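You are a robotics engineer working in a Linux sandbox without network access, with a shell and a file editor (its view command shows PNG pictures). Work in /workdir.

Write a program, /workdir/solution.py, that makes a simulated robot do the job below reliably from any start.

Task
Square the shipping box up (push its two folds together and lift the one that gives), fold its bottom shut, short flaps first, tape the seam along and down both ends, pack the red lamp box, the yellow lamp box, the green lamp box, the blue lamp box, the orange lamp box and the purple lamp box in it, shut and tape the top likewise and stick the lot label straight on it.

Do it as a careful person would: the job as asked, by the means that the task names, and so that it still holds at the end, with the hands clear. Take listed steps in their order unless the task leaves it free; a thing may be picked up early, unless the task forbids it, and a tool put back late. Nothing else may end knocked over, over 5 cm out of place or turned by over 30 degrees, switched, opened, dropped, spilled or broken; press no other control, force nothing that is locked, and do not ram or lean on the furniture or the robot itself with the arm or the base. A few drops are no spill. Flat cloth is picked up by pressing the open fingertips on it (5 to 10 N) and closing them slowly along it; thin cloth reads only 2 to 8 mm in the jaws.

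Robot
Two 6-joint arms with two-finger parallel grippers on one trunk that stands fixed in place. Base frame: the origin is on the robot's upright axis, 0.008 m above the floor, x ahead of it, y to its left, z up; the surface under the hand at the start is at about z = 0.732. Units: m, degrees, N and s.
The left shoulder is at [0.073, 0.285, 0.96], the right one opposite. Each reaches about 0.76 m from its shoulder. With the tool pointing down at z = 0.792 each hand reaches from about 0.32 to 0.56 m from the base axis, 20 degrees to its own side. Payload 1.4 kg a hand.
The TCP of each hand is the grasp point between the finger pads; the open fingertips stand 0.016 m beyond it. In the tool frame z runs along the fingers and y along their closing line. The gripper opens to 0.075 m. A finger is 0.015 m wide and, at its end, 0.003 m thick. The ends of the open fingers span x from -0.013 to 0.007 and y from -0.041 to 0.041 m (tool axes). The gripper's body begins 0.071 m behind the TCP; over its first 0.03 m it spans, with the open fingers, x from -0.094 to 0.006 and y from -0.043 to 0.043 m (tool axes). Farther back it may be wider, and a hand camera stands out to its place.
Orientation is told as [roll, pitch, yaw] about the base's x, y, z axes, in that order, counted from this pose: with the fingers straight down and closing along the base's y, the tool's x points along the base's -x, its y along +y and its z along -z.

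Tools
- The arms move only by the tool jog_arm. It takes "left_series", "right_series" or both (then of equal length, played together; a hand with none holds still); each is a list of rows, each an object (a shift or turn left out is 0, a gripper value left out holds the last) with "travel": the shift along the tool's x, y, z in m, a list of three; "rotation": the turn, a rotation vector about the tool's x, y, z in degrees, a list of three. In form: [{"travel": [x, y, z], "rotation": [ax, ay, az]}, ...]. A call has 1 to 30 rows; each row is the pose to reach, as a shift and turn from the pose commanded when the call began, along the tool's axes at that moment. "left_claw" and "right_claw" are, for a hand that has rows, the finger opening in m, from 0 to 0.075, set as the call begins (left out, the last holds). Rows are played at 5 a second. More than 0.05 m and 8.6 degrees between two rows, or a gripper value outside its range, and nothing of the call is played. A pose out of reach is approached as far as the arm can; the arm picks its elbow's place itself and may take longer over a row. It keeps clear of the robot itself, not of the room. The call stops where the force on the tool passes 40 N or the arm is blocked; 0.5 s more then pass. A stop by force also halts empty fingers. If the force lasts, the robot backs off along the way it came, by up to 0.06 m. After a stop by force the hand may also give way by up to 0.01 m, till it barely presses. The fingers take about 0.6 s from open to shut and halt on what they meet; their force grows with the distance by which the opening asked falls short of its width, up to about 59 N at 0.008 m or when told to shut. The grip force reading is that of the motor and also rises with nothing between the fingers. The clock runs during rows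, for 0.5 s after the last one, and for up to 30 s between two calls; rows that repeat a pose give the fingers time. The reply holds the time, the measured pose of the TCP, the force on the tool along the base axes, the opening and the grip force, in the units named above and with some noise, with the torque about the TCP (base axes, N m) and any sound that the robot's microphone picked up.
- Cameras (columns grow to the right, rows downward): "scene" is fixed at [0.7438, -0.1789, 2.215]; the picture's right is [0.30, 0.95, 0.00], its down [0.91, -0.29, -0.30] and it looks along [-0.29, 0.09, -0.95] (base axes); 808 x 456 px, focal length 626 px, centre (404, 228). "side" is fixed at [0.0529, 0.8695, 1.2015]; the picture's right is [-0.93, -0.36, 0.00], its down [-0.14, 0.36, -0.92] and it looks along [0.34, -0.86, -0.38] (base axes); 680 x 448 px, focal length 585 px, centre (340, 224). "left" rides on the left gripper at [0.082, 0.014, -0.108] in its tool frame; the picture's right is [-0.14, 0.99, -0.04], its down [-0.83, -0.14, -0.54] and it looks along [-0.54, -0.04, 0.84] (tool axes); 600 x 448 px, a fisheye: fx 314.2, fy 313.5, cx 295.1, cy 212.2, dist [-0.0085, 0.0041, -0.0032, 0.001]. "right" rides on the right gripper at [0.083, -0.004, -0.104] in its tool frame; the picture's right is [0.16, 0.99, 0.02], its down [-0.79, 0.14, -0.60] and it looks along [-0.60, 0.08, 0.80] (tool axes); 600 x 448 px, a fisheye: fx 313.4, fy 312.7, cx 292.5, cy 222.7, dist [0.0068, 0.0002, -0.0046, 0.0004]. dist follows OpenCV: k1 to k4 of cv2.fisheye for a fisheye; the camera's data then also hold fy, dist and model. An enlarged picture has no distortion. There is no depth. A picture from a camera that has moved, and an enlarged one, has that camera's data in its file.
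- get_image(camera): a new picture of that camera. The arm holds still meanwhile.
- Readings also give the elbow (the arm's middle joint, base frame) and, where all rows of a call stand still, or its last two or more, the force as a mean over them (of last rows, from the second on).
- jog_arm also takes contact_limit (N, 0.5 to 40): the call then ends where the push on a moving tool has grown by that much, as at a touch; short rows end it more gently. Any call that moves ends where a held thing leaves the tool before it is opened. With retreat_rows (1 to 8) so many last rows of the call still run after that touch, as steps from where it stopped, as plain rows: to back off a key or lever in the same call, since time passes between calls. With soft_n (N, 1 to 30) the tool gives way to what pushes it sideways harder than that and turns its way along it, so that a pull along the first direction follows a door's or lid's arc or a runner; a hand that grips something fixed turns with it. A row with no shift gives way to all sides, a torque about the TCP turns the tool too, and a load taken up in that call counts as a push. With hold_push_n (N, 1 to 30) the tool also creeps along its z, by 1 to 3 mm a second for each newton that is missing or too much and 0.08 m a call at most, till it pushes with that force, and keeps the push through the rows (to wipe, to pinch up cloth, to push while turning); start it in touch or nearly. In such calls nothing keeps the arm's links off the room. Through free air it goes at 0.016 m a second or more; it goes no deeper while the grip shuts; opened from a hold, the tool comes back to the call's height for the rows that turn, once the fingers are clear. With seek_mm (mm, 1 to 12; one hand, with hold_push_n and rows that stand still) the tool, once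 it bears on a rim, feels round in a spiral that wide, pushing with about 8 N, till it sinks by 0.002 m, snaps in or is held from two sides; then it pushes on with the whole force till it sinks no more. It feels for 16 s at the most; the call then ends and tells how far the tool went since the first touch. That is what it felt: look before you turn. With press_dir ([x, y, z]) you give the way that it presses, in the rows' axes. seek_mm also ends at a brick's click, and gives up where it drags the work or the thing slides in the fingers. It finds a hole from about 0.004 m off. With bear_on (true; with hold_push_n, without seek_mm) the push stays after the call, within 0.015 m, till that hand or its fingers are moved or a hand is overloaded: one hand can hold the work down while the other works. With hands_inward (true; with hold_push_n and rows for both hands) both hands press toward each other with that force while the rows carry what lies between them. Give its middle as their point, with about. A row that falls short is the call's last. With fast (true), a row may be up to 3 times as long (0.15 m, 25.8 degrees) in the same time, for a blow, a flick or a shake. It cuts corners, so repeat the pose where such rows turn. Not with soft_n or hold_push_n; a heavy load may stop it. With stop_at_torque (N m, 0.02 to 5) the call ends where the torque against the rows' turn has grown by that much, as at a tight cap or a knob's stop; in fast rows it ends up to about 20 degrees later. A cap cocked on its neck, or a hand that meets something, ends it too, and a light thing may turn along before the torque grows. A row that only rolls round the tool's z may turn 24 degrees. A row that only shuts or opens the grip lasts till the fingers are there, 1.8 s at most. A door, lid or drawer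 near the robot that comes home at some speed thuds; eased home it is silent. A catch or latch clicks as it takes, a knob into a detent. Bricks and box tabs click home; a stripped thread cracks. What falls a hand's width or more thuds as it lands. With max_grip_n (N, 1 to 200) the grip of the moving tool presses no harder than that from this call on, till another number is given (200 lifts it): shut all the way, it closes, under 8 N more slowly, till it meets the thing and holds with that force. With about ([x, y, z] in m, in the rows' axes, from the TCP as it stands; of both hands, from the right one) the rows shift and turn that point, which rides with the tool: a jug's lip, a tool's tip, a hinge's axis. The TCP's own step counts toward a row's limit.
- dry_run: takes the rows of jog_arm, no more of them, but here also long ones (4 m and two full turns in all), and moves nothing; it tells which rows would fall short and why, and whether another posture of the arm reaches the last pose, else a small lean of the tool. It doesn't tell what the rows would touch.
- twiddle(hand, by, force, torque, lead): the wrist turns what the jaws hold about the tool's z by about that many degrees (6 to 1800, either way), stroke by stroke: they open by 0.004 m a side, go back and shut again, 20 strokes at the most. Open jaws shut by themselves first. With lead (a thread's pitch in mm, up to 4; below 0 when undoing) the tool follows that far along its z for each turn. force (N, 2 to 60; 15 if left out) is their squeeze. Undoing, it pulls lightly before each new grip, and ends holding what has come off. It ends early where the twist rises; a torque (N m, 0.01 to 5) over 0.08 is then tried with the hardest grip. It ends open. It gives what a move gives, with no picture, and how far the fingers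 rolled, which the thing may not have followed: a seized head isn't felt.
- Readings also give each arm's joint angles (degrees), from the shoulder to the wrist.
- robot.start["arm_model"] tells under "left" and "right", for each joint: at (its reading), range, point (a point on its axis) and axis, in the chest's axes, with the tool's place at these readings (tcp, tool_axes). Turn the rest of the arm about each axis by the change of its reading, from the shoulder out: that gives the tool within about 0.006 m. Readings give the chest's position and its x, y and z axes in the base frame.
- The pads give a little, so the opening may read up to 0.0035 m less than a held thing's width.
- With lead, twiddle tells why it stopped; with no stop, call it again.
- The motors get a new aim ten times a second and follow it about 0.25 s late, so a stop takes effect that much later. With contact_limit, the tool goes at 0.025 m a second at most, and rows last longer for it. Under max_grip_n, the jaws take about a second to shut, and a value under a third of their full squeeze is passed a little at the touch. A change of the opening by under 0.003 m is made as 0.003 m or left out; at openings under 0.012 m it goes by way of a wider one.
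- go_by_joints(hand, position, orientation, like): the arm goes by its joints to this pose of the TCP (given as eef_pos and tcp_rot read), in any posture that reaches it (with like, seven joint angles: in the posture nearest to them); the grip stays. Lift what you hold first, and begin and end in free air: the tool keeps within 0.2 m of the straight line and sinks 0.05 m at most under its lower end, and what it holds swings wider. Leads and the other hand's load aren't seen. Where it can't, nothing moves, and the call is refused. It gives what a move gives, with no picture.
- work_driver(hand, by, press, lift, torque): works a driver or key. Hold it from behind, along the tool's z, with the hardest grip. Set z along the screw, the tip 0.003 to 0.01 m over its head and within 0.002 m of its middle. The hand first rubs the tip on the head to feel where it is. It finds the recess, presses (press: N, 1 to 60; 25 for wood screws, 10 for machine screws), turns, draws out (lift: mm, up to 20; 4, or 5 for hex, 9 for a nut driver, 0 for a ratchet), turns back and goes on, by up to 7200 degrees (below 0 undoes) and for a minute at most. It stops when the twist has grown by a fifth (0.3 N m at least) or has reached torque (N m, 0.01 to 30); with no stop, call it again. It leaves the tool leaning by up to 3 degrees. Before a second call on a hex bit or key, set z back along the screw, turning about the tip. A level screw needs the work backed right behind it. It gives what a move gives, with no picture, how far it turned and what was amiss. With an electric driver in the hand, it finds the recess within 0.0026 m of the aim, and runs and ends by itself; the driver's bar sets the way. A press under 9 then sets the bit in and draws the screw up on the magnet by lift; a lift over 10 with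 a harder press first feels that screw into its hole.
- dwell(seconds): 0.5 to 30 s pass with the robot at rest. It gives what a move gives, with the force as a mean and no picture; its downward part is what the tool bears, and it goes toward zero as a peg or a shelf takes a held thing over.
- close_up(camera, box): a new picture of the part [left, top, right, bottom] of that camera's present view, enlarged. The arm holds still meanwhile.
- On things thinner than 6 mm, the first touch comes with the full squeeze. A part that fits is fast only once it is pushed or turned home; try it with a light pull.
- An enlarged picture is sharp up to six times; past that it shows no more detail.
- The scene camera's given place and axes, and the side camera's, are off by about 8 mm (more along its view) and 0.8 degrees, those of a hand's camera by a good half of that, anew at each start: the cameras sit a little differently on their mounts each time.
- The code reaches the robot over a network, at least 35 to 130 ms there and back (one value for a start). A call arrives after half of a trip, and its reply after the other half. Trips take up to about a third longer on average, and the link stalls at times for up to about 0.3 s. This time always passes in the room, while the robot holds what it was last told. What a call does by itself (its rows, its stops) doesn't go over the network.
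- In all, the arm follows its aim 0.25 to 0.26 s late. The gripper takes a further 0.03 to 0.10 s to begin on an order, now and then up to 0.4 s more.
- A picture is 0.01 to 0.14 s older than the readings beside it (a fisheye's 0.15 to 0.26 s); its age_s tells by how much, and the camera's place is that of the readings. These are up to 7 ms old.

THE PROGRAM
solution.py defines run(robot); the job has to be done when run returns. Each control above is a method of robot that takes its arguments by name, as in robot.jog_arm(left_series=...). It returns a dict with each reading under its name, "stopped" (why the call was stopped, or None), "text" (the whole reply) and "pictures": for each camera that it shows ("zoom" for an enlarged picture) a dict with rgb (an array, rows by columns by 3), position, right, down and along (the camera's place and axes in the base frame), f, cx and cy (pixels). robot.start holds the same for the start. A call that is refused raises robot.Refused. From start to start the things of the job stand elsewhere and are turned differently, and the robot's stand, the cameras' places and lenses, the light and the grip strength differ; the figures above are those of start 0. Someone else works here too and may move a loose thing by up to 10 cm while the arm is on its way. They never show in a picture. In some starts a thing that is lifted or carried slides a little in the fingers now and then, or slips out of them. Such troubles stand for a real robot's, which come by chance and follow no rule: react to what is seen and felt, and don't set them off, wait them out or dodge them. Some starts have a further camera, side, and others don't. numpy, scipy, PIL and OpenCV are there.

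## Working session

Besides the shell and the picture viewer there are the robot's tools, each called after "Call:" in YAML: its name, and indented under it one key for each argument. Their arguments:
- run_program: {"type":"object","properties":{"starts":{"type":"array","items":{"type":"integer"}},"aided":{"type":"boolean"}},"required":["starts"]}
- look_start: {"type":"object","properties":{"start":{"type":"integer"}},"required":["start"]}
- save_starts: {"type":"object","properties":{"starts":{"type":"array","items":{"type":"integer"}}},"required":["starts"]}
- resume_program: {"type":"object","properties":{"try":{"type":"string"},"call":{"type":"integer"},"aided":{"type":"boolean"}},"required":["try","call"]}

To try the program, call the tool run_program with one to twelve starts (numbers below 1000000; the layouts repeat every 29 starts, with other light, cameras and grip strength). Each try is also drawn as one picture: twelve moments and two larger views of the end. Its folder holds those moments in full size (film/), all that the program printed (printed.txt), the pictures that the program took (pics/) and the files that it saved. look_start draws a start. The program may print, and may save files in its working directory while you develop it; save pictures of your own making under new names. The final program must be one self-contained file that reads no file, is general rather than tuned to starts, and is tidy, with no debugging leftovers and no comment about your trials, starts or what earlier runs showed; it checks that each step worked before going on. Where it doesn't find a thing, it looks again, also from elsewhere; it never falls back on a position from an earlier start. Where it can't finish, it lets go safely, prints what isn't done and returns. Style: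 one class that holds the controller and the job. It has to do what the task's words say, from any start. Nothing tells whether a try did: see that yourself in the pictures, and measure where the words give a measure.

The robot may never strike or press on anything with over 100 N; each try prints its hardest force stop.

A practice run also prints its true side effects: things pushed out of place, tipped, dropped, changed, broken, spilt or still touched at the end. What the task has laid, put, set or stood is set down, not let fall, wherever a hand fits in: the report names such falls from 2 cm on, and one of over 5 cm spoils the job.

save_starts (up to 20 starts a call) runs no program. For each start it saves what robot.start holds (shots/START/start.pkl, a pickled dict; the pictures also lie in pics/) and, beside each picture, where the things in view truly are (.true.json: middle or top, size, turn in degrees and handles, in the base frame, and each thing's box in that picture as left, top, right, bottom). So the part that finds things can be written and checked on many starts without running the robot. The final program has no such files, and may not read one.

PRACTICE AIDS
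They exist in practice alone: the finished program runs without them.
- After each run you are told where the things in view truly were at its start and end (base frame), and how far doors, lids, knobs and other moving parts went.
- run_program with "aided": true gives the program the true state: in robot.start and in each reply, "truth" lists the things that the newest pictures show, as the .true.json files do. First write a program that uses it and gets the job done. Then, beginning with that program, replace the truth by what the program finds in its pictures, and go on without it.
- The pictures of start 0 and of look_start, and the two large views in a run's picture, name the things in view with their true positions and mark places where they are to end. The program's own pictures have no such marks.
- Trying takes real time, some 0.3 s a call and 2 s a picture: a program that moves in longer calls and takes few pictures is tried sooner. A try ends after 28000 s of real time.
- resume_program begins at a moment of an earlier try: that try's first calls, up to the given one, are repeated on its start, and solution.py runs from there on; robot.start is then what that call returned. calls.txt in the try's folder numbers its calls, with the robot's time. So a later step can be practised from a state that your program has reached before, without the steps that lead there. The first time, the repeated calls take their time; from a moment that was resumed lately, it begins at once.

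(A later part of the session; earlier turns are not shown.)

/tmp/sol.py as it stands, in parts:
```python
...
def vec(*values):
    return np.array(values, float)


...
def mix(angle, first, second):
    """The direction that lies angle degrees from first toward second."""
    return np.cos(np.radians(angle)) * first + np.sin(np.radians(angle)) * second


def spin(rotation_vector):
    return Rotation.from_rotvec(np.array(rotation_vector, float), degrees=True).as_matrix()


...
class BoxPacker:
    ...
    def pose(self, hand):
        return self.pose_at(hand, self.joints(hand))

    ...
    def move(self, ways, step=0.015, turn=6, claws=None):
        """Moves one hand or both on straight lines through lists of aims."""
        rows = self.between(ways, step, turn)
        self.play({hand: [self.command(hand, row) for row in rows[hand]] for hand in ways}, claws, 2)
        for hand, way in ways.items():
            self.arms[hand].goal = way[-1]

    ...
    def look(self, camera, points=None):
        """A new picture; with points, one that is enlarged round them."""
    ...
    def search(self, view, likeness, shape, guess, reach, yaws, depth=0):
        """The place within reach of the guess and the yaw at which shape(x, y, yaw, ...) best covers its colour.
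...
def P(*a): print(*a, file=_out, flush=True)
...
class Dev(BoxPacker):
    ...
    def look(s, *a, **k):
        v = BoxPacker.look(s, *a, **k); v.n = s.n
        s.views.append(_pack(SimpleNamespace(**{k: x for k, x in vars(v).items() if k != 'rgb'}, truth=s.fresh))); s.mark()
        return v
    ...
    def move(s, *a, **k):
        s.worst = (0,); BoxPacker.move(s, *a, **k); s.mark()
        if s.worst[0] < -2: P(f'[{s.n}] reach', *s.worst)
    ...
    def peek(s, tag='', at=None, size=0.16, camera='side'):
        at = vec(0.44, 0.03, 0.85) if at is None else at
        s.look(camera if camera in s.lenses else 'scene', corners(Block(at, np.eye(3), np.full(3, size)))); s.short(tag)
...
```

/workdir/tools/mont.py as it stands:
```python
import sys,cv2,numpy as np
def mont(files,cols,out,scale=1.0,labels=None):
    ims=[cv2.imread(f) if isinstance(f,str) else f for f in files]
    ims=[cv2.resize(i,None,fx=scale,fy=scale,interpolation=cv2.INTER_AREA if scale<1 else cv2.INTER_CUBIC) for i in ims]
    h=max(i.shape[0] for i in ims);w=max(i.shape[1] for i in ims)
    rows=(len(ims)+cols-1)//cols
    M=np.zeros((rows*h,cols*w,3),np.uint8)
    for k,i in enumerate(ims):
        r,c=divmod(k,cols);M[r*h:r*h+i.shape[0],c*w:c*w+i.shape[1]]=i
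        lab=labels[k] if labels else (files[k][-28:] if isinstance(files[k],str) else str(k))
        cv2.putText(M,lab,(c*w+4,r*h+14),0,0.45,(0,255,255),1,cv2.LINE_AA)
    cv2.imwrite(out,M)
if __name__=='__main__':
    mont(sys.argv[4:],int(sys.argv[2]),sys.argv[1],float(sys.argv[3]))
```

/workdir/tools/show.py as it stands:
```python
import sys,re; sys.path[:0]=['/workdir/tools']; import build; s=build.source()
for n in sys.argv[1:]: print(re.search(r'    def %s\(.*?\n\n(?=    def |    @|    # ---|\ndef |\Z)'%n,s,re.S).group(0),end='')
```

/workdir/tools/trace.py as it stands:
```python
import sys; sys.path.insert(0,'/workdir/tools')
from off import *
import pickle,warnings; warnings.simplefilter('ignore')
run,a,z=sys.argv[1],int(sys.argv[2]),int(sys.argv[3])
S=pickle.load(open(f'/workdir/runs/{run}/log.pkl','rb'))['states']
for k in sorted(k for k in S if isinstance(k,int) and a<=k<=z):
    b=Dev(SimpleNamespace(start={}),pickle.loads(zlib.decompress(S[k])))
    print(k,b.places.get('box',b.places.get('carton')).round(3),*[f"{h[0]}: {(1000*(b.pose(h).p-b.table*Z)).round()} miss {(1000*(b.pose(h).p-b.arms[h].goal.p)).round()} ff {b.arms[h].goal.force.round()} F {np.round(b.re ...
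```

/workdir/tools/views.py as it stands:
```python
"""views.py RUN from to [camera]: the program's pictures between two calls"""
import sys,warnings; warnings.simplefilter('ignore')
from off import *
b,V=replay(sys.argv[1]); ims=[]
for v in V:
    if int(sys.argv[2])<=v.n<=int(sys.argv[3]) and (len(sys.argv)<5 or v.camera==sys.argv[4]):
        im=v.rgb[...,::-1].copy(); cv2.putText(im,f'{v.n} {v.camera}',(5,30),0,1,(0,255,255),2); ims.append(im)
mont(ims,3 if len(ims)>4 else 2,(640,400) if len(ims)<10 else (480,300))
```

```bash
cd /workdir && cat src/60_flaps.py; ./py tools/trace.py 139_start213 149 166 | cut -c1-200; cd tools; ../py views.py 139_start213 150 165
```

```text
    # ------------------------------------------------------------------ shutting the flaps

    def on_box(self, goal, place=None):
        """An aim that is given from the middle of the box's rim, in the base frame."""
        place = self.places["box"] if place is None else place
        R = spin(place[2] * Z)
        return Aim(vec(*place[:2], self.table + self.rim) + R @ goal.p, *(R @ part for part in goal[1:]))

    def work(self, ways, step=0.01, turn=6, claws=None):
        """Like move, for aims on the box."""
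        self.move({hand: [self.on_box(goal) for goal in way] for hand, way in ways.items()}, step, turn, claws)

    def fold(self, ways, flaps, highest=0.008, step=0.01):
        """Like work, to fold the flaps to these angles. It tells whether the first hand got down and the box stayed."""
        hand, before = next(iter(ways)), self.places["box"]
        self.work(ways, step, 4)
        self.flaps = flaps
        self.follow_box()
        miss, moved = self.pose(hand).p - self.arms[hand].goal.p, (self.places["box"] - before)[:2]
        P("   miss", hand, (1000 * miss @ spin(self.places["box"][2] * Z)).round())
        self.short(str(flaps))
        return -0.014 < miss[2] < highest and np.linalg.norm(moved) < highest + 0.014

    @staticmethod
    def slant(flap, slope, skew):
        """Tool axes with the side of the shut fingers sloping down over a flap, and skewed along its crease."""
        under = -mix(slope, Z, flap.outward)
        R = frame(mix(FINGER_TAPER, mix(skew, mix(slope, flap.outward, -Z), flap.along), under), under)
        return R if R[:, 0] @ flap.along < 0 else R @ spin(180 * Z)

    def on_edge(self, flap, angle, force, up=0):
        """A sloping finger that presses straight down on a flap's edge folds it without pushing the box away."""
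        edge = flap.crease + FLAP * mix(angle, Z, -flap.outward) + up * Z
        tip = edge + 0.027 * mix(flap.slope, flap.outward, -Z) + 0.003 * mix(flap.slope, Z, flap.outward)
        return aim(tip, self.slant(flap, flap.slope, flap.skew), -force * mix(10 * (angle < 48), Z, flap.outward), edge)

    def on_face(self, flap, angle, force, slope, skew, up=0):
        tip = flap.crease + 0.054 * mix(angle, Z, -flap.outward) + (BOARD + up) * Z
        return aim(tip, self.slant(flap, slope, skew), -force * mix(max(0, 80 - angle), Z, flap.outward))

    @staticmethod
    def bar(lean, force, along=0.02, up=0.002, swing=0):
        """The right fingertips on the back flap. As they lean over, the fingers lie across the front flap too."""
        R, point = spin(-swing * (Y + Z)) @ frame(mix(lean, -Z, Y), -X), vec(along, 0.022, up)
        return aim(point - 0.005 * R[:, 0], R, -force * Z, point)

    def flap_strokes(self):
        """The ways of the hands that shut the flaps."""
        def short(flap):
            steps = (0, 0, 0.04), (0, 0, 0.005), (4, 8), (14, 11.5), (29, 9), (44, 7), (60, 5.5)
            return ([self.on_edge(flap, *step) for step in steps]
                    + [self.on_face(flap, angle, 5, slope, 16) for angle, slope in ((78, 43), (92, 54), (over, 58))])

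        def off_short(flap):
            return [self.on_face(flap, *step) for step in ((75, 2, 58, 16), (55, 0, 58, 25), (45, 0, 58, 30, 0.01), (45, 0, 50, 35, 0.06))]

        def wing(angle, tilt, force=0, at=0, off=ZERO):
            R = spin(6 * Z) @ spin(27 * X) @ frame(mix(tilt, -Z, -X), Y)
            point = LEFT_FLAP.crease + 0.062 * mix(angle, Z, X) + vec(0, (28 - tilt) / 2500, 0.003) + off
            return aim(point + 0.008 * R[:, 0], R, -force * Z, vec(at, *point[1:]))

        long = (0, 0, 0.04), (0, 0, 0.005), (5, 10), (15, 15), (30, 13), (47, 11)
        over = 108 if self.rim == ON_FLAPS else 100
        return SimpleNamespace(
            short={"left": short(RIGHT_FLAP), "right": short(LEFT_FLAP)},
            off_short={"left": off_short(RIGHT_FLAP), "right": off_short(LEFT_FLAP)},
            both=[wing(55, 30, off=0.05 * Z), wing(55, 25, off=0.005 * Z), wing(60, 25, 2, -0.05), wing(80, 25, 3.5, -0.05),
                  wing(90, 28, 4.5, -0.035), wing(92, 34, 5.5, -0.015), wing(92, 39, 6.3, -0.008)],
            off_both=[wing(88, 41, off=vec(*off)) for off in (ZERO, (0.012, -0.012, 0.03), (0.08, -0.035, 0.1))],
            back=[self.on_edge(BACK_FLAP, *step) for step in long],
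            back_on=[self.on_edge(BACK_FLAP, angle, 12) for angle in (50, 55, 62)],
            back_down=[self.on_edge(BACK_FLAP, 72, 13), self.on_face(BACK_FLAP, 85, 12, 30, 52), self.on_face(BACK_FLAP, 92, 12, 45, 48)],
            off_back=[self.on_face(BACK_FLAP, 90, 0, 48, 48), self.on_face(BACK_FLAP, 80, 0, 45, 50, 0.02), self.on_edge(BACK_FLAP, 20, 0, 0.05)],
            hold=[self.bar(38, 0, 0.04, 0.1), self.bar(29, 0, up=0.04), self.bar(25, 0, up=0.004), self.bar(25, 11)],
            front=[self.on_edge(FRONT_FLAP, *step) for step in (*long, (65, 10))]
            + [self.on_face(FRONT_FLAP, 80, 9, 42, 52), self.on_face(FRONT_FLAP, 92, 9, 55, 48)],
            bar=[self.bar(lean, 11) for lean in (35, 50, 65, 80)],
            off_front=[self.on_face(FRONT_FLAP, angle, 0, 55, 48, up) for angle, up in ((90, 0), (80, 0.02), (80, 0.1))])

    def crease_short_flap(self, hand, strokes):
        """Folds the short flap that lies across from a hand in so far that it springs only part way back."""
        way, flaps = strokes.short[hand], (0, 56, 0, 56 * (hand == "right"))
        self.approach("box", lambda place: {hand: self.on_box(way[0], place)})
        folded = self.fold({hand: way}, flaps)
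        for force in (11, 14, 16):  # if it rubs on a wall
            if self.above_aim(hand) > 0.008:
                steps = (70, 1), (56, 0), (60, 5), (68, force), (85, force), (93, force)
                harder = [self.on_face(RIGHT_FLAP if hand == "left" else LEFT_FLAP, *step, 58, 16) for step in steps]
                folded = self.fold({hand: harder + way[-1:]}, flaps, 0.02)
        self.work({hand: strokes.off_short[hand]}, 0.015)
        return folded

    def hold_short_flaps(self, strokes):
        """Lays the side of the right hand across both short flaps."""
        self.approach("box", lambda place: {"right": self.on_box(strokes.both[0], place)})
        if self.fold({"right": strokes.both}, (0, 90, 0, 90)):
            return True
        self.work({"right": strokes.both[2::-1]})
        self.flaps = 0, 56, 0, 56
        return False

    def shut_flaps(self):
        """Folds the short flaps in and the long ones over them. The right hand stays on to hold these down."""
        def in_place(attempt, *hand):
            if np.linalg.norm((self.places["box"] - place)[:3] * (1, 1, 0.002)) > 0.027:
                self.slide_box(place)
            return attempt(*hand, strokes)

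        strokes, place = self.flap_strokes(), self.places["box"]
        self.insist(partial(in_place, self.crease_short_flap, "left"), "the right flap doesn't fold")
        self.stand_back("left")
        self.insist(partial(in_place, self.crease_short_flap, "right"), "the left flap doesn't fold")
        self.insist(partial(in_place, self.hold_short_flaps), "the short flaps don't stay down")
        self.travel("left", self.on_box(strokes.back[0]), 0)
        self.expect(self.fold({"left": strokes.back}, (0, 90, 40, 90), 0.02), "the back flap doesn't fold")
        self.work({"left": strokes.back_on, "right": strokes.off_both}, 0.015)
        self.expect(self.fold({"left": strokes.back_down}, (0, 90, 90, 90), 0.02, 0.008), "the back flap doesn't go down")
        self.nudge_box()
        self.travel("right", self.on_box(strokes.hold[0]), 0.02)
        self.work({"right": strokes.hold}, 0.012)
        self.work({"left": strokes.off_back}, 0.015)
        self.follow_box()
        self.travel("left", self.on_box(strokes.front[0]))
        self.expect(self.fold({"left": strokes.front}, (90, 90, 90, 90), 0.014), "the front flap doesn't fold")
        self.work({"right": strokes.bar}, 0.015)
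        self.work({"left": strokes.off_front, "right": [self.bar(80, 17)] * 3}, 0.015)

149 [  0.438   0.068 -73.313  90.   ] l: [226. 407. 296.] miss [-1. -0.  1.] ff [0. 0. 0.] F [ 1. -1. -1.] r: [ 248. -251.  294.] miss [1. 2. 0.] ff [0. 0. 0.] F [ 0.  1. -0.]
150 [  0.434   0.067 -73.61   89.681] l: [226. 407. 296.] miss [-1. -0.  1.] ff [0. 0. 0.] F [ 1. -1. -1.] r: [ 248. -251.  294.] miss [1. 2. 0.] ff [0. 0. 0.] F [ 0.  1. -0.]
151 [  0.434   0.067 -73.61   89.681] l: [470. -63. 287.] miss [-2.  2. -3.] ff [0. 0. 0.] F [-4.  4. -2.] r: [ 248. -251.  294.] miss [1. 2. 0.] ff [0. 0. 0.] F [-0. -1. -0.]
152 [  0.434   0.067 -73.61   89.681] l: [470. -63. 287.] miss [-2.  2. -3.] ff [0. 0. 0.] F [-4.  4. -2.] r: [ 248. -251.  294.] miss [1. 2. 0.] ff [0. 0. 0.] F [-0. -1. -0.]
153 [  0.434   0.067 -73.47   89.912] l: [460.  -9. 192.] miss [  9. -19.  21.] ff [ 0.  0. -5.] F [ 2. -2.  9.] r: [ 248. -251.  294.] miss [1. 2. 0.] ff [0. 0. 0.] F [0. 0. 0.]
154 [  0.434   0.067 -73.47   89.912] l: [460.  -9. 192.] miss [  9. -19.  21.] ff [ 0.  0. -5.] F [ 2. -2.  9.] r: [ 248. -251.  294.] miss [1. 2. 0.] ff [0. 0. 0.] F [0. 0. 0.]
155 [  0.432   0.072 -73.591  88.399] l: [443.  15. 172.] miss [-5.  0.  1.] ff [ 0.  0. -5.] F [-1.  2.  9.] r: [ 248. -251.  294.] miss [1. 2. 0.] ff [0. 0. 0.] F [ 1. -0. -0.]
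156 [  0.432   0.072 -73.591  88.399] l: [443.  15. 172.] miss [-5.  0.  1.] ff [ 0.  0. -5.] F [-1.  2.  9.] r: [ 248. -251.  294.] miss [1. 2. 0.] ff [0. 0. 0.] F [ 1. -0. -0.]
157 [  0.41    0.126 -75.05   87.478] l: [428.  55. 284.] miss [-1. -0. -2.] ff [0. 0. 0.] F [ 3. -2.  2.] r: [ 248. -251.  294.] miss [1. 2. 0.] ff [0. 0. 0.] F [0. 1. 0.]
158 [  0.41    0.126 -75.05   87.478] l: [386. 249. 176.] miss [ 14. -19.  71.] ff [ 0. -0.  0.] F [ 1.  1. 28.] r: [ 248. -251.  294.] miss [1. 2. 0.] ff [0. 0. 0.] F [ 0.  1. -1.]
159 [  0.41    0.126 -75.05   87.478] l: [386. 249. 176.] miss [ 14. -20.  71.] ff [ 0. -0.  0.] F [ 2. -0. 28.] r: [446. -18. 105.] miss [-1. -2.  0.] ff [ 0. -0.  0.] F [-5. -2.  1.]
160 [  0.41    0.126 -75.05   87.478] l: [386. 249. 176.] miss [ 14. -20.  71.] ff [ 0. -0.  0.] F [ 2. -0. 28.] r: [446. -18. 105.] miss [-1. -2.  0.] ff [ 0. -0.  0.] F [-5. -2.  1.]
161 [  0.364   0.22  -95.222  87.657] l: [377. 367. 106.] miss [0. 1. 1.] ff [-0. -0. -0.] F [-3. -4.  1.] r: [448. -18. 106.] miss [ 0. -3.  1.] ff [ 0. -0.  0.] F [ 0. -0. -0.]
162 [  0.364   0.22  -95.222  87.657] l: [377. 367. 106.] miss [0. 1. 1.] ff [-0. -0. -0.] F [-1.  0. -0.] r: [349.  74. 102.] miss [-1.  1. -3.] ff [-0. -0. -0.] F [ 4.  2. -2.]
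163 [  0.364   0.22  -95.222  87.657] l: [377. 367. 106.] miss [0. 1. 1.] ff [-0. -0. -0.] F [-1.  0. -0.] r: [349.  74. 102.] miss [-1.  1. -3.] ff [-0. -0. -0.] F [ 4.  2. -2.]
164 [  0.419   0.292 -79.533  87.68 ] l: [389. 438. 103.] miss [-2.  2. -2.] ff [ 0. -0.  0.] F [-3. -4. -0.] r: [349.  73. 101.] miss [-1. -0. -4.] ff [-0. -0. -0.] F [ 0.  0. -1.]
165 [  0.419   0.292 -79.533  87.68 ] l: [390. 438. 103.] miss [-2.  1. -2.] ff [ 0. -0.  0.] F [-2. -0. -2.] r: [445. 149. 108.] miss [-0.  1.  3.] ff [ 0. -0.  0.] F [-6. -4.  1.]
166 [  0.419   0.292 -79.533  87.68 ] l: [390. 438. 103.] miss [-2.  1. -2.] ff [ 0. -0.  0.] F [-2. -0. -2.] r: [445. 149. 108.] miss [-0.  1.  3.] ff [ 0. -0.  0.] F [-6. -4.  1.]
```

View /workdir/view/a.png

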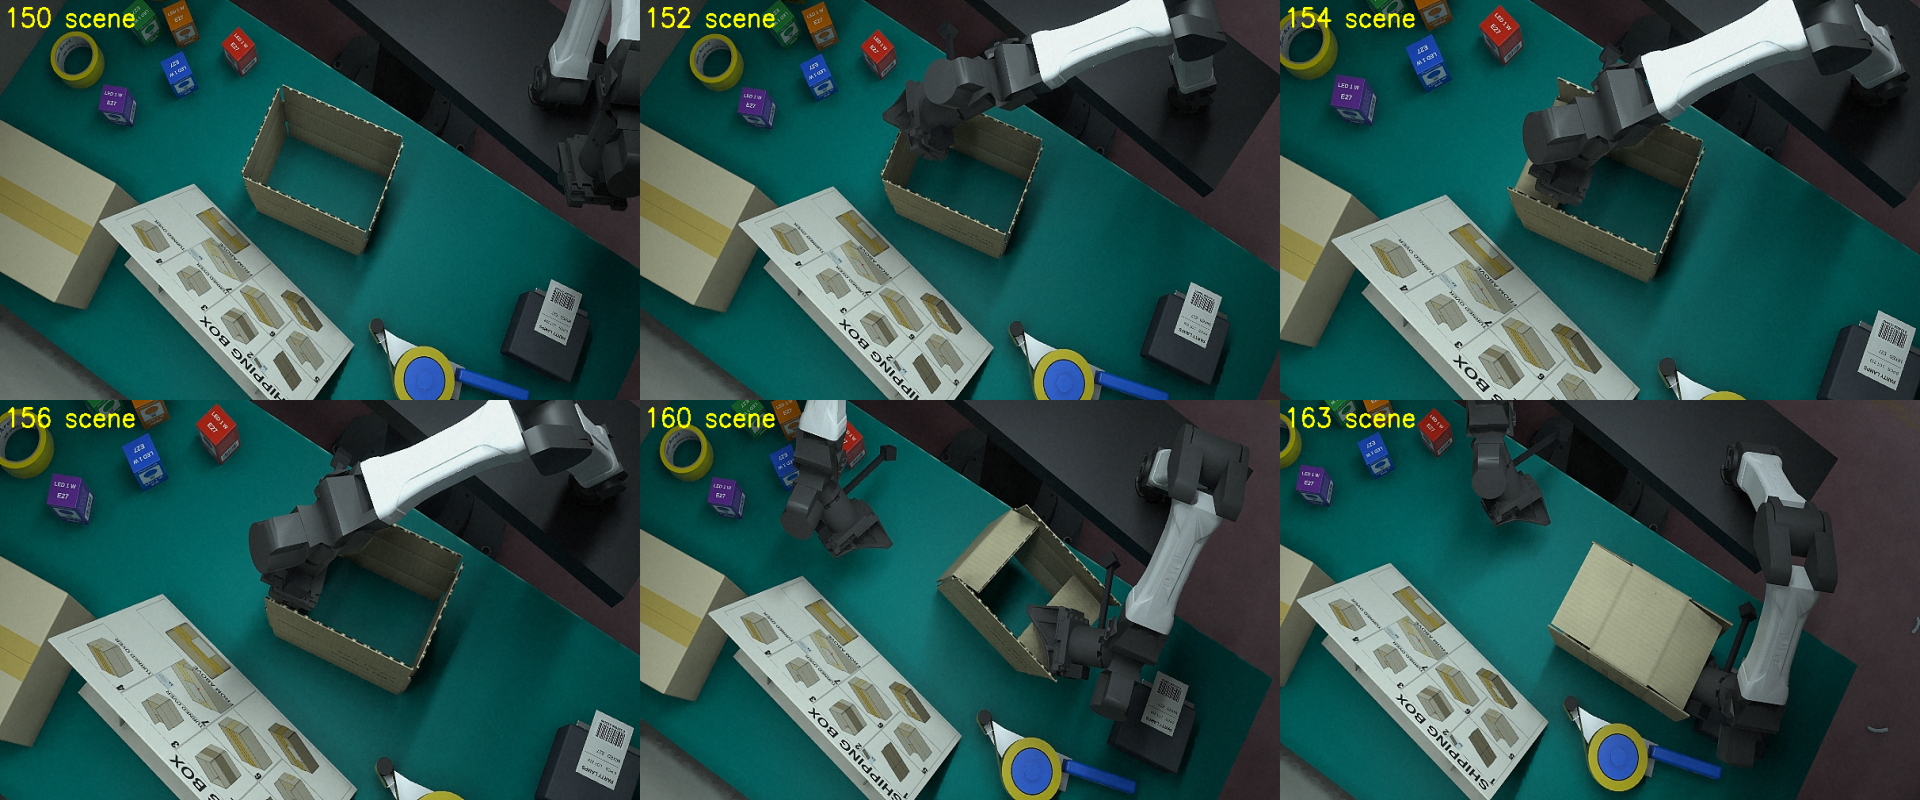

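```bash
cd /workdir && for f in runs/1[1-3]*/out.txt; do awk -v f=$f '/miss (left|right)/{m=$0} /\(0, 56, 0, (0|56)\)/{split(m,a,/[][]/); n=split(a[2],b," "); if (b[3]+0>8 || prev) {print f, m, $0}; prev=(b[3]+0>8)}' $f; done | cut -c1-230; sed -n '/def approach/,/^    def [a-z_]*(/p' src/40_survey.py; ./py tools/show.py follow_box locate things_moved
```

```text
runs/124_start177/out.txt    miss left [22.  2. 23.]   [444] (0, 56, 0, 0) T: [0.523, 0.115, 0.79] -74.0 90 in [0.449, 0.093, 0.741] th [87.4, 92.6] bb=90 bt=0 fb=90 ft=0 rt=61
runs/124_start177/out.txt    miss left [12. -4. 11.]   [449] (0, 56, 0, 0) T: [0.512, 0.151, 0.79] -78.0 90 in [0.437, 0.135, 0.741] th [87.4, 92.6] bb=90 bt=0 fb=90 ft=0 rt=60
runs/124_start177/out.txt    miss left [11. -4.  9.]   [456] (0, 56, 0, 0) T: [0.509, 0.215, 0.79] -82.0 90 in [0.433, 0.205, 0.741] th [87.4, 92.5] bb=90 bt=0 fb=90 ft=0 rt=58
runs/129_start177/out.txt    miss left [22.  1. 22.]   [444] (0, 56, 0, 0) T: [0.523, 0.115, 0.79] -74.0 90 in None th [87.4, 92.6] bb=90 bt=0 fb=90 ft=0 rb=89 rt=61
runs/129_start177/out.txt    miss left [20.  2. 18.]   [446] (0, 56, 0, 0) T: [0.523, 0.115, 0.79] -74.0 90 in None th [87.4, 92.6] bb=90 bt=0 fb=90 ft=0 rb=89 rt=68
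runs/129_start177/out.txt    miss left [19.  2. 13.]   [448] (0, 56, 0, 0) T: [0.523, 0.115, 0.79] -74.0 90 in None th [87.4, 92.6] bb=90 bt=0 fb=90 ft=0 rb=89 rt=77
runs/129_start177/out.txt    miss left [19.  2. 12.]   [450] (0, 56, 0, 0) T: [0.523, 0.115, 0.79] -74.0 90 in None th [87.4, 92.6] bb=90 bt=0 fb=90 ft=0 rb=89 rt=78
runs/129_start177/out.txt    miss left [18.  2. 10.]   [452] (0, 56, 0, 0) T: [0.523, 0.115, 0.79] -74.0 90 in None th [87.4, 92.6] bb=90 bt=0 fb=90 ft=0 rb=89 rt=81
runs/129_start177/out.txt    miss left [12. -1.  9.]   [457] (0, 56, 0, 0) T: [0.513, 0.151, 0.79] -78.0 90 in [0.438, 0.135, 0.741] th [87.5, 92.5] bb=90 bt=0 ft=0 rb=89 rt=64
runs/129_start177/out.txt    miss left [23.  1.  9.]   [459] (0, 56, 0, 0) T: [0.512, 0.175, 0.79] -78.0 90 in [0.437, 0.159, 0.741] th [87.5, 92.5] bb=90 bt=0 ft=0 rb=89 rt=64
runs/129_start177/out.txt    miss left [26.  1.  8.]   [461] (0, 56, 0, 0) T: [0.511, 0.192, 0.79] -78.0 90 in [0.436, 0.176, 0.741] th [87.5, 92.5] bb=90 bt=0 ft=0 rb=89 rt=64
runs/129_start177/out.txt    miss left [25.  3.  9.]   [463] (0, 56, 0, 0) T: [0.511, 0.21, 0.79] -77.0 90 in [0.437, 0.193, 0.741] th [87.5, 92.5] bb=90 bt=0 ft=0 rb=89 rt=64
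runs/129_start177/out.txt    miss left [27.  1.  9.]   [465] (0, 56, 0, 0) T: [0.514, 0.223, 0.79] -79.0 90 in [0.438, 0.209, 0.741] th [87.5, 92.5] bb=90 bt=0 ft=0 rb=89 rt=64
runs/129_start177/out.txt    miss left [13. -1. 10.]   [483] (0, 56, 0, 0) T: [0.515, 0.145, 0.79] -77.0 90 in None th [87.5, 92.5] bb=90 bt=0 fb=90 ft=0 rb=89 rt=65
runs/129_start177/out.txt    miss left [24.  0. 10.]   [485] (0, 56, 0, 0) T: [0.514, 0.164, 0.79] -77.0 90 in [0.439, 0.146, 0.741] th [87.5, 92.5] bb=90 bt=0 ft=0 rb=89 rt=65
runs/129_start177/out.txt    miss left [25.  0. 10.]   [487] (0, 56, 0, 0) T: [0.511, 0.179, 0.79] -77.0 90 in [0.436, 0.161, 0.741] th [87.5, 92.5] bb=90 bt=0 ft=0 rb=89 rt=65
runs/129_start177/out.txt    miss left [29.  1. 11.]   [489] (0, 56, 0, 0) T: [0.51, 0.19, 0.79] -77.0 90 in [0.435, 0.173, 0.741] th [87.5, 92.5] bb=90 bt=0 ft=0 rb=89 rt=65
runs/129_start177/out.txt    miss left [33. -0. 11.]   [491] (0, 56, 0, 0) T: [0.509, 0.195, 0.79] -77.0 90 in [0.435, 0.177, 0.741] th [87.5, 92.5] bb=90 bt=0 ft=0 rb=89 rt=66
runs/130_start177/out.txt    miss left [22.  2. 22.]   [444] (0, 56, 0, 0) T: [0.523, 0.114, 0.79] -74.0 90 in [0.449, 0.093, 0.741] th [87.4, 92.6] bb=90 bt=0 ft=0 rb=89 rt=61
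runs/130_start177/out.txt    miss left [16.  2. 17.]   [446] (0, 56, 0, 0) T: [0.516, 0.126, 0.79] -75.0 90 in None th [87.4, 92.6] bb=90 bt=0 fb=90 ft=0 rb=89 rt=62
runs/130_start177/out.txt    miss left [-3. -4. 11.]   [448] (0, 56, 0, 0) T: [0.505, 0.146, 0.79] -77.0 90 in [0.43, 0.129, 0.741] th [87.4, 92.6] bb=90 bt=0 ft=0 rb=89 rt=80
runs/130_start177/out.txt    miss left [-17. -14.  -8.]   [450] (0, 56, 0, 0) T: [0.506, 0.146, 0.79] -77.0 90 in [0.431, 0.128, 0.741] th [92.6, 87.4] bb=90 bt=2 ft=0 rb=89 rt=100
runs/139_start213/out.txt    miss left [20.  3. 21.]   [154] (0, 56, 0, 0) T: [0.36, 0.057, 0.864] -73.0 90 in [0.433, 0.078, 0.914] th [87.2, 92.8] bb=0 fb=0 lb=0 rb=65 rt=0
runs/139_start213/out.txt    miss left [-2. -5.  1.]   [156] (0, 56, 0, 0) T: [0.338, 0.112, 0.864] -75.0 90 in [0.412, 0.132, 0.914] th [87.1, 92.9] bb=0 bt=1 fb=0 rb=38 rt=0
    def approach(self, name, aims_at, claw=0, near=False):
        """Brings hands to the aims for a thing's place, and looks again till the thing is still in that place."""
        for attempt in range(5):
            before = self.places[name]
            goals = aims_at(before)
            for hand, goal in goals.items():
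                self.travel(hand, goal, claw)
            place = self.locate(name, hand, near=near)
            new = aims_at(place)
            if all(alike(goals[hand], new[hand]) for hand in goals) or attempt and np.linalg.norm((place - before)[:2]) < 0.015:
                for hand in goals:
                    if not alike(self.pose(hand), new[hand]):
                        self.travel(hand, new[hand], claw)
                return place
        raise RuntimeError(f"the {title(name)} doesn't stay in its place")

    def things_moved(self):
    def follow_box(self):
        """Keeps track of the box while a hand holds it."""
        place = self.places["box"]
        area = self.patch(vec(*place[:2], self.table + 0.1), 0.2, 0.2, 0.2).reshape(-1, 3)
        seen = self.spot_box(self.look("scene", area), place, 0.07)
        self.note("box", place if seen is None else seen)

    def locate(self, name, hand, guess=None, reach=0.13, near=False):
        """Finds a thing that lies within reach of where it was last seen, or of a guess."""
        spot, size = {"carton": (self.spot_carton, 0.2), "box": (self.spot_box, 0.12), "gun": (self.spot_gun, 0.08),
                      "label": (self.spot_label, 0.04)}.get(name, (partial(self.spot_lamp, name), 0.02))
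        guess = self.places[name] if guess is None else guess
        area = self.patch(vec(*guess[:2], self.table + 0.05), reach + size, reach + size, (reach + size) / 2)
        for view in self.looks(hand, area.reshape(-1, 3), near):
            place = spot(view, guess, reach)
            if place is not None:
                return self.note(name, place)
        raise RuntimeError(f"the {title(name)} isn't to be seen")

    def things_moved(self):
        """Looks over the lamp boxes that stand on the table, and tells whether one has been moved."""
        view, moved = self.look("scene", self.patch(vec(0.48, -0.3, self.table), 0.25, 0.35, 0.05).reshape(-1, 3)), False
        for name in HUES.keys() & self.obstacles.keys():
            place = self.spot_lamp(name, view, self.places[name], 0.12)
            if place is not None and np.linalg.norm((place - self.places[name])[:2]) > 0.012:
                moved = True
                self.note(name, place)
        return moved
```

```bash
cd /workdir && cat src/70_turn.py src/90_job.py; grep -n "FLAP\|ON_\|BOARD" src/00_head.py
```

```text
    # ------------------------------------------------------------------ turning the box over and sliding it

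    def end_aims(self, place, across, up, squeeze=0, out=0, down=0):
        """Aims with the shut fingertips against the two end walls, at a point across the box and up from the table."""
        u, a, toward = mix(place[2], X, Y), mix(place[2], Y, -X), mix((place[2] - 90) / 2, X, Y)
        point, ahead = vec(*place[:2], self.table + up) + across * a, mix(75, np.cross(Z, toward), -Z)
        return {hand: aim(point - side * (LENGTH / 2 + 0.007 + out) * u,
                          frame(mix(48, side * toward, ahead), -toward) @ spin(-25 * side * Z), side * squeeze * u - down * Z)
                for hand, side in SIDE.items()}

    def clasp_box(self, across, up, squeeze):
        place = self.approach("box", lambda place: self.end_aims(place, across, up + 0.02, out=0.03))
        self.move_both([self.end_aims(place, across, up, out=out) for out in (0.012, 0)])
        self.move_both([self.end_aims(place, across, up, share * squeeze) for share in (0.3, 0.6, 1)])
        apart = np.linalg.norm(self.pose("left").p - self.pose("right").p)
        P("   apart", apart)
        self.expect(abs(apart - LENGTH - 0.012) < 0.015, "the hands get no hold of the box")
        return place

    def leave_box(self, place, across, up):
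        self.move_both([self.end_aims(place, across, up, squeeze) for squeeze in (7, 4, 0)]
                       + [self.end_aims(place, across, up, out=0.015), self.end_aims(place, across, up + 0.02, out=0.035)])
        self.note("box", place)
        for hand in HANDS:
            self.stand_back(hand)
        self.locate("box", "left")

    def slide_box(self, end):
        way = np.linspace(self.clasp_box(0, 0.085, 7), end, 4)
        self.move_both([self.end_aims(place, 0, 0.085, 7, down=0.7) for place in way], 0.008, 3)
        self.leave_box(end, 0, 0.085)

    def turn_over(self):
        """Lifts the box below its middle, so that it swings over between the fingertips, and rolls it onto its bottom."""
        across, up = 0.03, ON_FLAPS / 2
        place = self.clasp_box(-across, up, 12)
        self.move_both([self.end_aims(place, *point, 12) for point in ((-0.015, 0.12), (0, 0.14), (0, 0.165))], 0.006)
        self.peek("lifted")
        edge, radius = -WIDTH / 2 - BOARD, np.hypot(WIDTH / 2 + BOARD + across, up)
        arc = [vec(edge, 0) + radius * mix(angle, X, Y)[:2] for angle in (80, 70, 60, 50)]
        self.move_both([self.end_aims(place, arc[0][0], 0.165, 12)])
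        self.peek("back")
        self.move_both([self.end_aims(place, *point, 12) for point in (*arc, (across, up))], 0.006)
        self.peek("set")
        self.rim, self.flaps = ON_BOTTOM, (0, 0, 0, 0)
        self.leave_box(place, across, up)

    # ------------------------------------------------------------------ the job

    def steps(self):
        tape = partial(self.insist, self.lay_strip, "the tape doesn't go on in one piece", 4)
        return [("find the things", self.survey),
                ("lay the tape gun ready", lambda: self.shift_gun(self.parking_place())),
                ("square the box up", partial(self.insist, self.square_up, "the carton doesn't open", 4)),
                ("stand it on its head", self.stand_up),
                ("fold its bottom shut", self.shut_flaps),
                ("tape its bottom", tape),
                ("turn it over", self.turn_over),
                ("bring it to the lamp boxes", self.bring_box_to_lamps),
                *((f"pack the {title(name)}", partial(self.pack, name, slot)) for name, slot in zip(HUES, SLOTS)),
                ("slide the box back", lambda: self.slide_box(self.work_place())),
                ("fold its top shut", self.shut_flaps),
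                ("tape its top", tape),
                ("put the tape gun back", self.put_gun_back),
                ("stick the label on", self.stick_label)]

    def find_fallen(self):
        """Finds what has slipped out of a hand."""
        hand, name = self.fallen
        guess = vec(*self.pose(hand).p[:2], *self.places[name][2:])
        self.grip(hand, 0.05)
        self.stand_back(hand)
        self.locate(name, hand, guess, 0.25)

    def see_through(self, step):
        """Does a step, and does it anew if a thing slips out of the fingers on the way."""
        for _ in range(4):
            try:
                return step()
            except InterruptedError:
                P("   FALLEN", self.fallen, self.pose(self.fallen[0]).p)
                self.find_fallen()
        raise RuntimeError("things keep slipping out of the fingers")

    def let_go(self, hand):
        """Sets down what a hand bears, or draws it off what it touches, and folds the arm away."""
        arm = self.arms[hand]
        if arm.load:
            self.set_down(hand, self.places[arm.load.name], min(OPEN, self.opening(hand) + 0.02))
        else:
            self.move({hand: [self.pose(hand)]})
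            self.grip(hand, 0.03)
            self.move({hand: [shifted(arm.goal, 0.05 * Z - 0.03 * arm.goal.R[:, 2])]})
        self.stand_back(hand)

    def run(self):
        steps = self.steps()
        try:
            while steps:
                self.see_through(steps[0][1])
                del steps[0]
        except (RuntimeError, InterruptedError, self.robot.Refused) as trouble:
            print(f"Stopped, as {trouble}. Not done: {', '.join(what for what, _ in steps)}.")
            for hand in HANDS:
                with suppress(RuntimeError, InterruptedError, self.robot.Refused):
                    self.let_go(hand)

42:LENGTH, WIDTH, HEIGHT, FLAP, BOARD = 0.22, 0.15, 0.111, 0.075, 0.004
43:ON_FLAPS, ON_BOTTOM = 0.1875, 0.115  # the height of its rim
44:RIGHT_FLAP, LEFT_FLAP = (Flap(np.array([0.112 * side, 0, -BOARD]), side * X, Y, 25, 32) for side in (1, -1))
45:BACK_FLAP, FRONT_FLAP = Flap(np.array([-0.068, 0.077, 0]), Y, X, 20, 55), Flap(np.array([-0.068, -0.077, 0]), -Y, X, 25, 55)
179:        self.rim = ON_FLAPS
```

```bash
cd /workdir && cat > /tmp/e2.py <<'E'
import re,glob,numpy as np
R={0:[],56:[]}
for f in sorted(glob.glob('/workdir/runs/1[2-3]*/out.txt')):
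    if not re.search(r'/(120|122|123|124|131|133|138|139)_',f): continue
    L=open(f).read().split('\n')
    for i,l in enumerate(L):
        m=re.search(r'\(0, 56, 0, (\d+)\) T: \[(.*?)\] (\S+) .* th \[([\d.]+)',l)
        if m and 'miss' in L[i-1]:
            ms=[float(x) for x in re.search(r'\[(.*)\]',L[i-1]).group(1).split()]
            prev=[x for x in L[max(0,i-6):i-2] if x.startswith('   box')]
            c=float(re.search(r'\[(.*)\]',prev[-1]).group(1).split()[3]) if prev else np.nan
            R[int(m.group(1))].append((float(m.group(2).split(',')[2])>.83,c,float(m.group(4)),*ms))
np.set_printoptions(linewidth=200,suppress=True,precision=1)
for k,v in R.items():
    v=np.array(v,float)
    for bottom in (1,0):
        w=v[v[:,0]==bottom]; print(k,bottom,len(w),'hist th',np.histogram(w[:,2],[80,87,87.6,88.5,89.5,90.5,91.5,92.4,93,99])[0],'before',np.nanpercentile(w[:,1],[5,25,50,75,95]),'miss',w[:,3:].mean(0),w[:,3:].std(0))
        print('   corr th~missy',np.corrcoef(w[:,2],w[:,4])[0,1].round(2),'th~before',np.corrcoef(w[:,2],np.nan_to_num(w[:,1],nan=90))[0,1].round(2))
E
./py /tmp/e2.py; ./py tools/show.py standing_box spot_box
```

```text
0 1 91 hist th [ 0 13 35 35  2  1  2  3  0] before [86.7 87.4 88.1 88.7 89.4] miss [ 4.6 -1.5  2.2] [2.1 1.2 2.4]
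   corr th~missy -0.02 th~before 0.12
0 0 83 hist th [ 0 70  9  0  3  0  1  0  0] before [90.9 92.1 92.5 92.7 93.2] miss [ 5.9 -4.3  1.3] [2.3 1.4 3. ]
   corr th~missy 0.43 th~before -0.78
56 1 89 hist th [ 0 32 50  6  1  0  0  0  0] before [86.5 87.1 87.4 87.7 88.3] miss [-6.6 -2.7  3.3] [1.1 1.4 1.5]
   corr th~missy -0.22 th~before 0.21
56 0 80 hist th [ 0 67  9  0  3  0  1  0  0] before [91.1 92.1 92.3 92.6 93.2] miss [-6.7 -0.6  1.7] [1.2 1.5 1.1]
   corr th~missy -0.42 th~before -0.83
    def standing_box(self, place, flaps=None):
        """The squared carton, which stands on its open flaps or on its shut bottom."""
        centre = vec(*place[:2], self.table + self.rim - HEIGHT / 2)
        return self.carton(centre, spin(place[2] * Z), place[3], self.flaps if flaps is None else flaps, [90 * (self.rim == ON_BOTTOM)] * 4)

    def spot_box(self, view, guess, reach):
        """The place of the standing box, whose flaps may lean a little more or less than thought."""
        def shape(numbers):
            return [corners(block) for block in self.standing_box(numbers[:4], numbers[4:])]
        likeness, guess, spreads = self.shaded_card(view), np.r_[guess, self.flaps], (0.01, 0.01, 4, 2, 2, 2, 2, 2)
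        place, met = self.fit([view], [likeness], shape, guess, spreads)
        if met < 0.7:
            start, _ = self.search(view, likeness, shape, guess, reach, guess[2] + np.arange(-48, 49, 4))
            place, met = max((place, met), self.fit([view], [likeness], shape, start, spreads), key=lambda fit: fit[1])
        P("   box", place.round(3), round(met, 2))
        return place[:4] if met > 0.5 else None
```

```bash
cd /workdir && cat tools/dev.py | cut -c1-260; cat dev/d67.py; grep -n "def short" -A14 tools/harness.py | cut -c1-260; grep -n "def peek" -A6 tools/harness.py | cut -c1-260; sed -n 150,160p runs/139_start213/calls.txt | cut -c1-120
```

```text
"""dev.py script [runprefix call|tag]: builds solution.py = src + harness + dev/script.py"""
import sys,glob,pickle,base64,os; sys.path[:0]=['/workdir/tools']; import build
def text(script,state=None):
    return build.source()+open('/workdir/tools/harness.py').read()+f'STATE={state and base64.b64encode(state)!r}\n'+(open('/workdir/tools/logs.py').read() if os.path.exists('/workdir/tools/logs.py') else '')+open(f'/workdir/dev/{script}.py').read()
def getstate(run,key):
    d=glob.glob(f'/workdir/runs/{run}')+glob.glob(f'/workdir/runs/{run}*'); S=pickle.load(open(d[0]+'/log.pkl','rb'))['states']; n=int(key) if str(key).isdigit() else S[key]
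    return d[0],n,S[n]
if __name__=='__main__':
    st=None
    if len(sys.argv)>2: d,n,st=getstate(*sys.argv[2:4]); print(d,n)
    open('/workdir/solution.py','w').write(text(sys.argv[1],st))
def main(s):
    global PEEK_ENDS
    def skip():
        g=s.arms['left'].goal; s.move({'left':[shifted(g,.12*Z)]}); st=s.tape_strokes(s.arms['left'].load.hold)
        s.work({'left':[shifted(st.over[2],.05*Z-.02*X),shifted(st.over[3],-.02*X),st.off[1]]}); return False
    s.tape_left_end=skip; s.cut_tape=lambda st:s.work({'left':st.off[1:]+st.cut}) or True
    PEEK_ENDS=True
    P(s.lay_strip(), s.firmness); s.short('taped')
    del s.tape_left_end, s.cut_tape
    P(s.lay_strip(), s.firmness); s.short('taped')
66:    def short(s, tag=''):
67-        t = s.fresh; b = t.get('shipping box', {})
68-        P(f'  [{s.n}] {tag} T:', b.get('centre'), b.get('yaw'), b.get('tilt'), 'in', t.get('shipping box inside', {}).get('top'), 'th', [v['now'] for k, v in t.items() if 'wall' in k][:2],
69-          ' '.join(k[13] + k.split()[3][0] + '=' + str(int(v['now'])) for k, v in sorted(t.items()) if 'flap' in k))
70-    def peek(s, tag='', at=None, size=0.16, camera='side'):
71-        at = vec(0.44, 0.03, 0.85) if at is None else at
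72-        s.look(camera if camera in s.lenses else 'scene', corners(Block(at, np.eye(3), np.full(3, size)))); s.short(tag)
73-    def dump(s): pickle.dump(dict(views=s.views, states=s.states), open('log.pkl', 'wb'))
74-def run(robot):
75-    s = Dev(robot, STATE and pickle.loads(zlib.decompress(base64.b64decode(STATE))))
76-    try: main(s)
77-    except BaseException: P('ABORT', traceback.format_exc()[-900:])
78-    s.mark('end'); s.dump()
79-def _peek_ends(s):
80-    if not PEEK_ENDS: return
70:    def peek(s, tag='', at=None, size=0.16, camera='side'):
71-        at = vec(0.44, 0.03, 0.85) if at is None else at
72-        s.look(camera if camera in s.lenses else 'scene', corners(Block(at, np.eye(3), np.full(3, size)))); s.short(tag)
73-    def dump(s): pickle.dump(dict(views=s.views, states=s.states), open('log.pkl', 'wb'))
74-def run(robot):
75-    s = Dev(robot, STATE and pickle.loads(zlib.decompress(base64.b64decode(STATE))))
76-    try: main(s)
150 301.3 s close_up
151 305.2 s jog_arm
152 305.3 s close_up
153 311.9 s jog_arm
154 312.0 s close_up
155 315.3 s jog_arm
156 315.4 s close_up
157 318.9 s jog_arm
158 322.5 s jog_arm
159 325.2 s jog_arm
160 325.3 s close_up
```

```bash
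cd /workdir && cat > dev/d68.py <<'E'
def main(s):
    def rep(t):
        R=spin(s.places['box'][2]*Z); p=(s.pose('left').p-vec(*s.places['box'][:2],s.table+s.rim))@R
        P(t,'tip',(1000*p).round(),'F',(np.array(s.reply['left_ft_force'])@R).round(1)); s.peek(t,vec(.45,0,.92),.13,'scene')
    rep('start')
    if 'side' in s.lenses: s.peek('side',vec(.45,0,.92),.12)
    s.look('left')
    here=s.arms['left'].goal._replace(p=s.pose('left').p); a=mix(s.places['box'][2],Y,-X)
    for side in (-1,1,-1.5,1.5):
        s.move({'left':[here._replace(force=-10*Z), here._replace(force=-10*Z+3*side*a,p=here.p+.004*side*a)]+[here._replace(force=-10*Z+3*side*a,p=here.p+.004*side*a)]*2})
        rep(str(side))
E
./py tools/dev.py d68 139_start213 154
```

```text
/workdir/runs/139_start213 154
```

Call:
resume_program:
  try: "139_start213"
  call: 154
  aided: true

```text
start 213: the program ran to its end; ended at 319 s after 12 calls; force stops 0; side effects: small carton right is still touched; small carton right bottom is still touched; picture: runs/140_start213/film.png
truly, at the start (base frame, m): red lamp box middle [0.346, -0.217, 0.775], turned 84.0 degrees; shipping box inside top [0.373, 0.165, 0.811], turned -112.0 degrees; yellow lamp box middle [0.43, -0.211, 0.775], turned -143.0 degrees; green lamp box middle [0.424, -0.406, 0.775], turned -8.0 degrees; blue lamp box middle [0.454, -0.281, 0.775], turned -24.0 degrees; orange lamp box middle [0.378, -0.344, 0.775], turned 153.0 degrees; purple lamp box middle [0.572, -0.337, 0.775], turned 121.0 degrees; lot label middle [0.335, 0.534, 0.808], turned -76.0 degrees; shipping box back bottom flap middle [0.275, 0.043, 0.743], turned to 0.0 degrees (shut 90.0, open 0.0); shipping box right bottom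 flap middle [0.265, 0.009, 0.737], turned to -0.0 degrees (shut 90.0, open 0.0); shipping box back wall middle [0.362, 0.008, 0.743], turned to 178.0 degrees (shut 90.0, open 0.0); shipping box right wall middle [0.348, -0.025, 0.737], turned to 2.0 degrees (shut 90.0, open 0.0); shipping box front bottom flap middle [0.332, 0.182, 0.734], turned to 0.0 degrees (shut 90.0, open 0.0); shipping box left bottom flap middle [0.349, 0.213, 0.741], turned to 0.0 degrees (shut 90.0, open 0.0); shipping box back top flap middle [0.449, -0.028, 0.743], turned to 0.0 degrees (shut 90.0, open 0.0); shipping box right top flap middle [0.432, -0.059, 0.737], turned to -0.0 degrees (shut 90.0, open 0.0)
truly, at the end (base frame, m): shipping box middle [0.354, 0.09, 0.864], turned -65.0 degrees; red lamp box middle [0.346, -0.217, 0.775], turned 84.0 degrees; shipping box inside top [0.424, 0.122, 0.914], turned -65.0 degrees; yellow lamp box middle [0.348, -0.45, 0.775], turned -58.0 degrees; green lamp box middle [0.424, -0.406, 0.775], turned -8.0 degrees; blue lamp box middle [0.454, -0.281, 0.775], turned -24.0 degrees; orange lamp box middle [0.378, -0.344, 0.775], turned 153.0 degrees; purple lamp box middle [0.572, -0.337, 0.775], turned 121.0 degrees; lot label middle [0.335, 0.534, 0.808], turned -76.0 degrees; shipping box right bottom flap middle [0.463, 0.039, 0.946], turned to 38.0 degrees (shut 90.0, open 0.0); shipping box right wall middle [0.472, 0.018, 0.864], turned to 88.1 degrees (shut 90.0, open 0.0); shipping box front bottom flap middle [0.354, 0.09, 0.958], turned to 0.0 degrees (shut 90.0, open 0.0); shipping box right top flap middle [0.472, 0.018, 0.774], turned to -0.0 degrees (shut 90.0, open 0.0); shipping box back bottom flap middle [0.496, 0.149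, 0.958], turned to -0.0 degrees (shut 90.0, open 0.0); shipping box back wall middle [0.496, 0.149, 0.864], turned to 91.9 degrees (shut 90.0, open 0.0); shipping box front top flap middle [0.354, 0.09, 0.77], turned to -0.7 degrees (shut 90.0, open 0.0)
truly, parts that move: shipping box back bottom flap turns from 90 (shut) to 0 (open) degrees: 0 at the start, -10.3 to 0.3 on the way, -0 at the end; shipping box right bottom flap turns from 90 (shut) to 0 (open) degrees: -0 at the start, -0 to 65.7 on the way, 38 at the end; shipping box back wall turns from 90 (shut) to 0 (open) degrees: 178 at the start, 45 to 178 on the way, 91.9 at the end; shipping box right wall turns from 90 (shut) to 0 (open) degrees: 2 at the start, 2 to 135 on the way, 88.1 at the end; shipping box front bottom flap turns from 90 (shut) to 0 (open) degrees: 0 at the start, 0 to 0 on the way, 0 at the end; shipping box left bottom flap turns from 90 (shut) to 0 (open) degrees: 0 at the start, 0 to 0 on the way, 0 at the end; shipping box back top flap turns from 90 (shut) to 0 (open) degrees: 0 at the start, 0 to 1.9 on the way, 1.9 at the end; shipping box right top flap turns from 90 (shut) to 0 (open) degrees: -0 at the start, -0 to -0 on the way, -0 at the end
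```

```bash
cd /workdir && cat runs/140_start213/out.txt | cut -c1-200; ls runs/140_start213/pics | tail; ./py tools/mont.py view/a.png 3 0.8 $(ls runs/140_start213/pics/*.png | tail -7)
```

```text
start tip [81.  3.  4.] F [2.2 1.1 9.3]
  [155] start T: [0.36, 0.057, 0.864] -73.0 90 in [0.433, 0.078, 0.914] th [87.2, 92.8] bb=0 fb=0 lb=0 rb=65 rt=0
  [156] side T: [0.36, 0.057, 0.864] -73.0 90 in [0.433, 0.078, 0.914] th [87.2, 92.8] bb=0 fb=0 lb=0 rb=65 rt=0
-1 tip [ 90. -14.   0.] F [3.2 2.2 8.4]
  [160] -1 T: [0.356, 0.056, 0.864] -73.0 90 in [0.43, 0.077, 0.914] th [90.9, 89.1] bb=0 fb=0 ft=3 rb=48 rt=0
1 tip [ 71.  19. -16.] F [-0.1 -1.2  4.2]
  [162] 1 T: [0.361, 0.092, 0.864] -70.0 90 in [0.433, 0.118, 0.914] th [86.7, 93.3] bb=0 bt=1 fb=0 rb=35 rt=0
-1.5 tip [ 69. -29. -19.] F [1.6 2.8 7.7]
  [164] -1.5 T: [0.332, 0.092, 0.864] -75.0 90 in [0.406, 0.112, 0.914] th [88.3, 91.7] bb=0 fb=0 ft=6 rb=35 rt=0
1.5 tip [ 64.  17. -19.] F [-0.2 -3.2  5.7]
  [166] 1.5 T: [0.354, 0.09, 0.864] -65.0 90 in [0.424, 0.122, 0.914] th [88.1, 91.9] bb=0 fb=0 ft=0 rb=38 rt=0

== [166] t=319.4 end
191_left.json
191_left.png
193_zoom.json
193_zoom.png
195_zoom.json
195_zoom.png
197_zoom.json
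197_zoom.png
199_zoom.json
199_zoom.png
```

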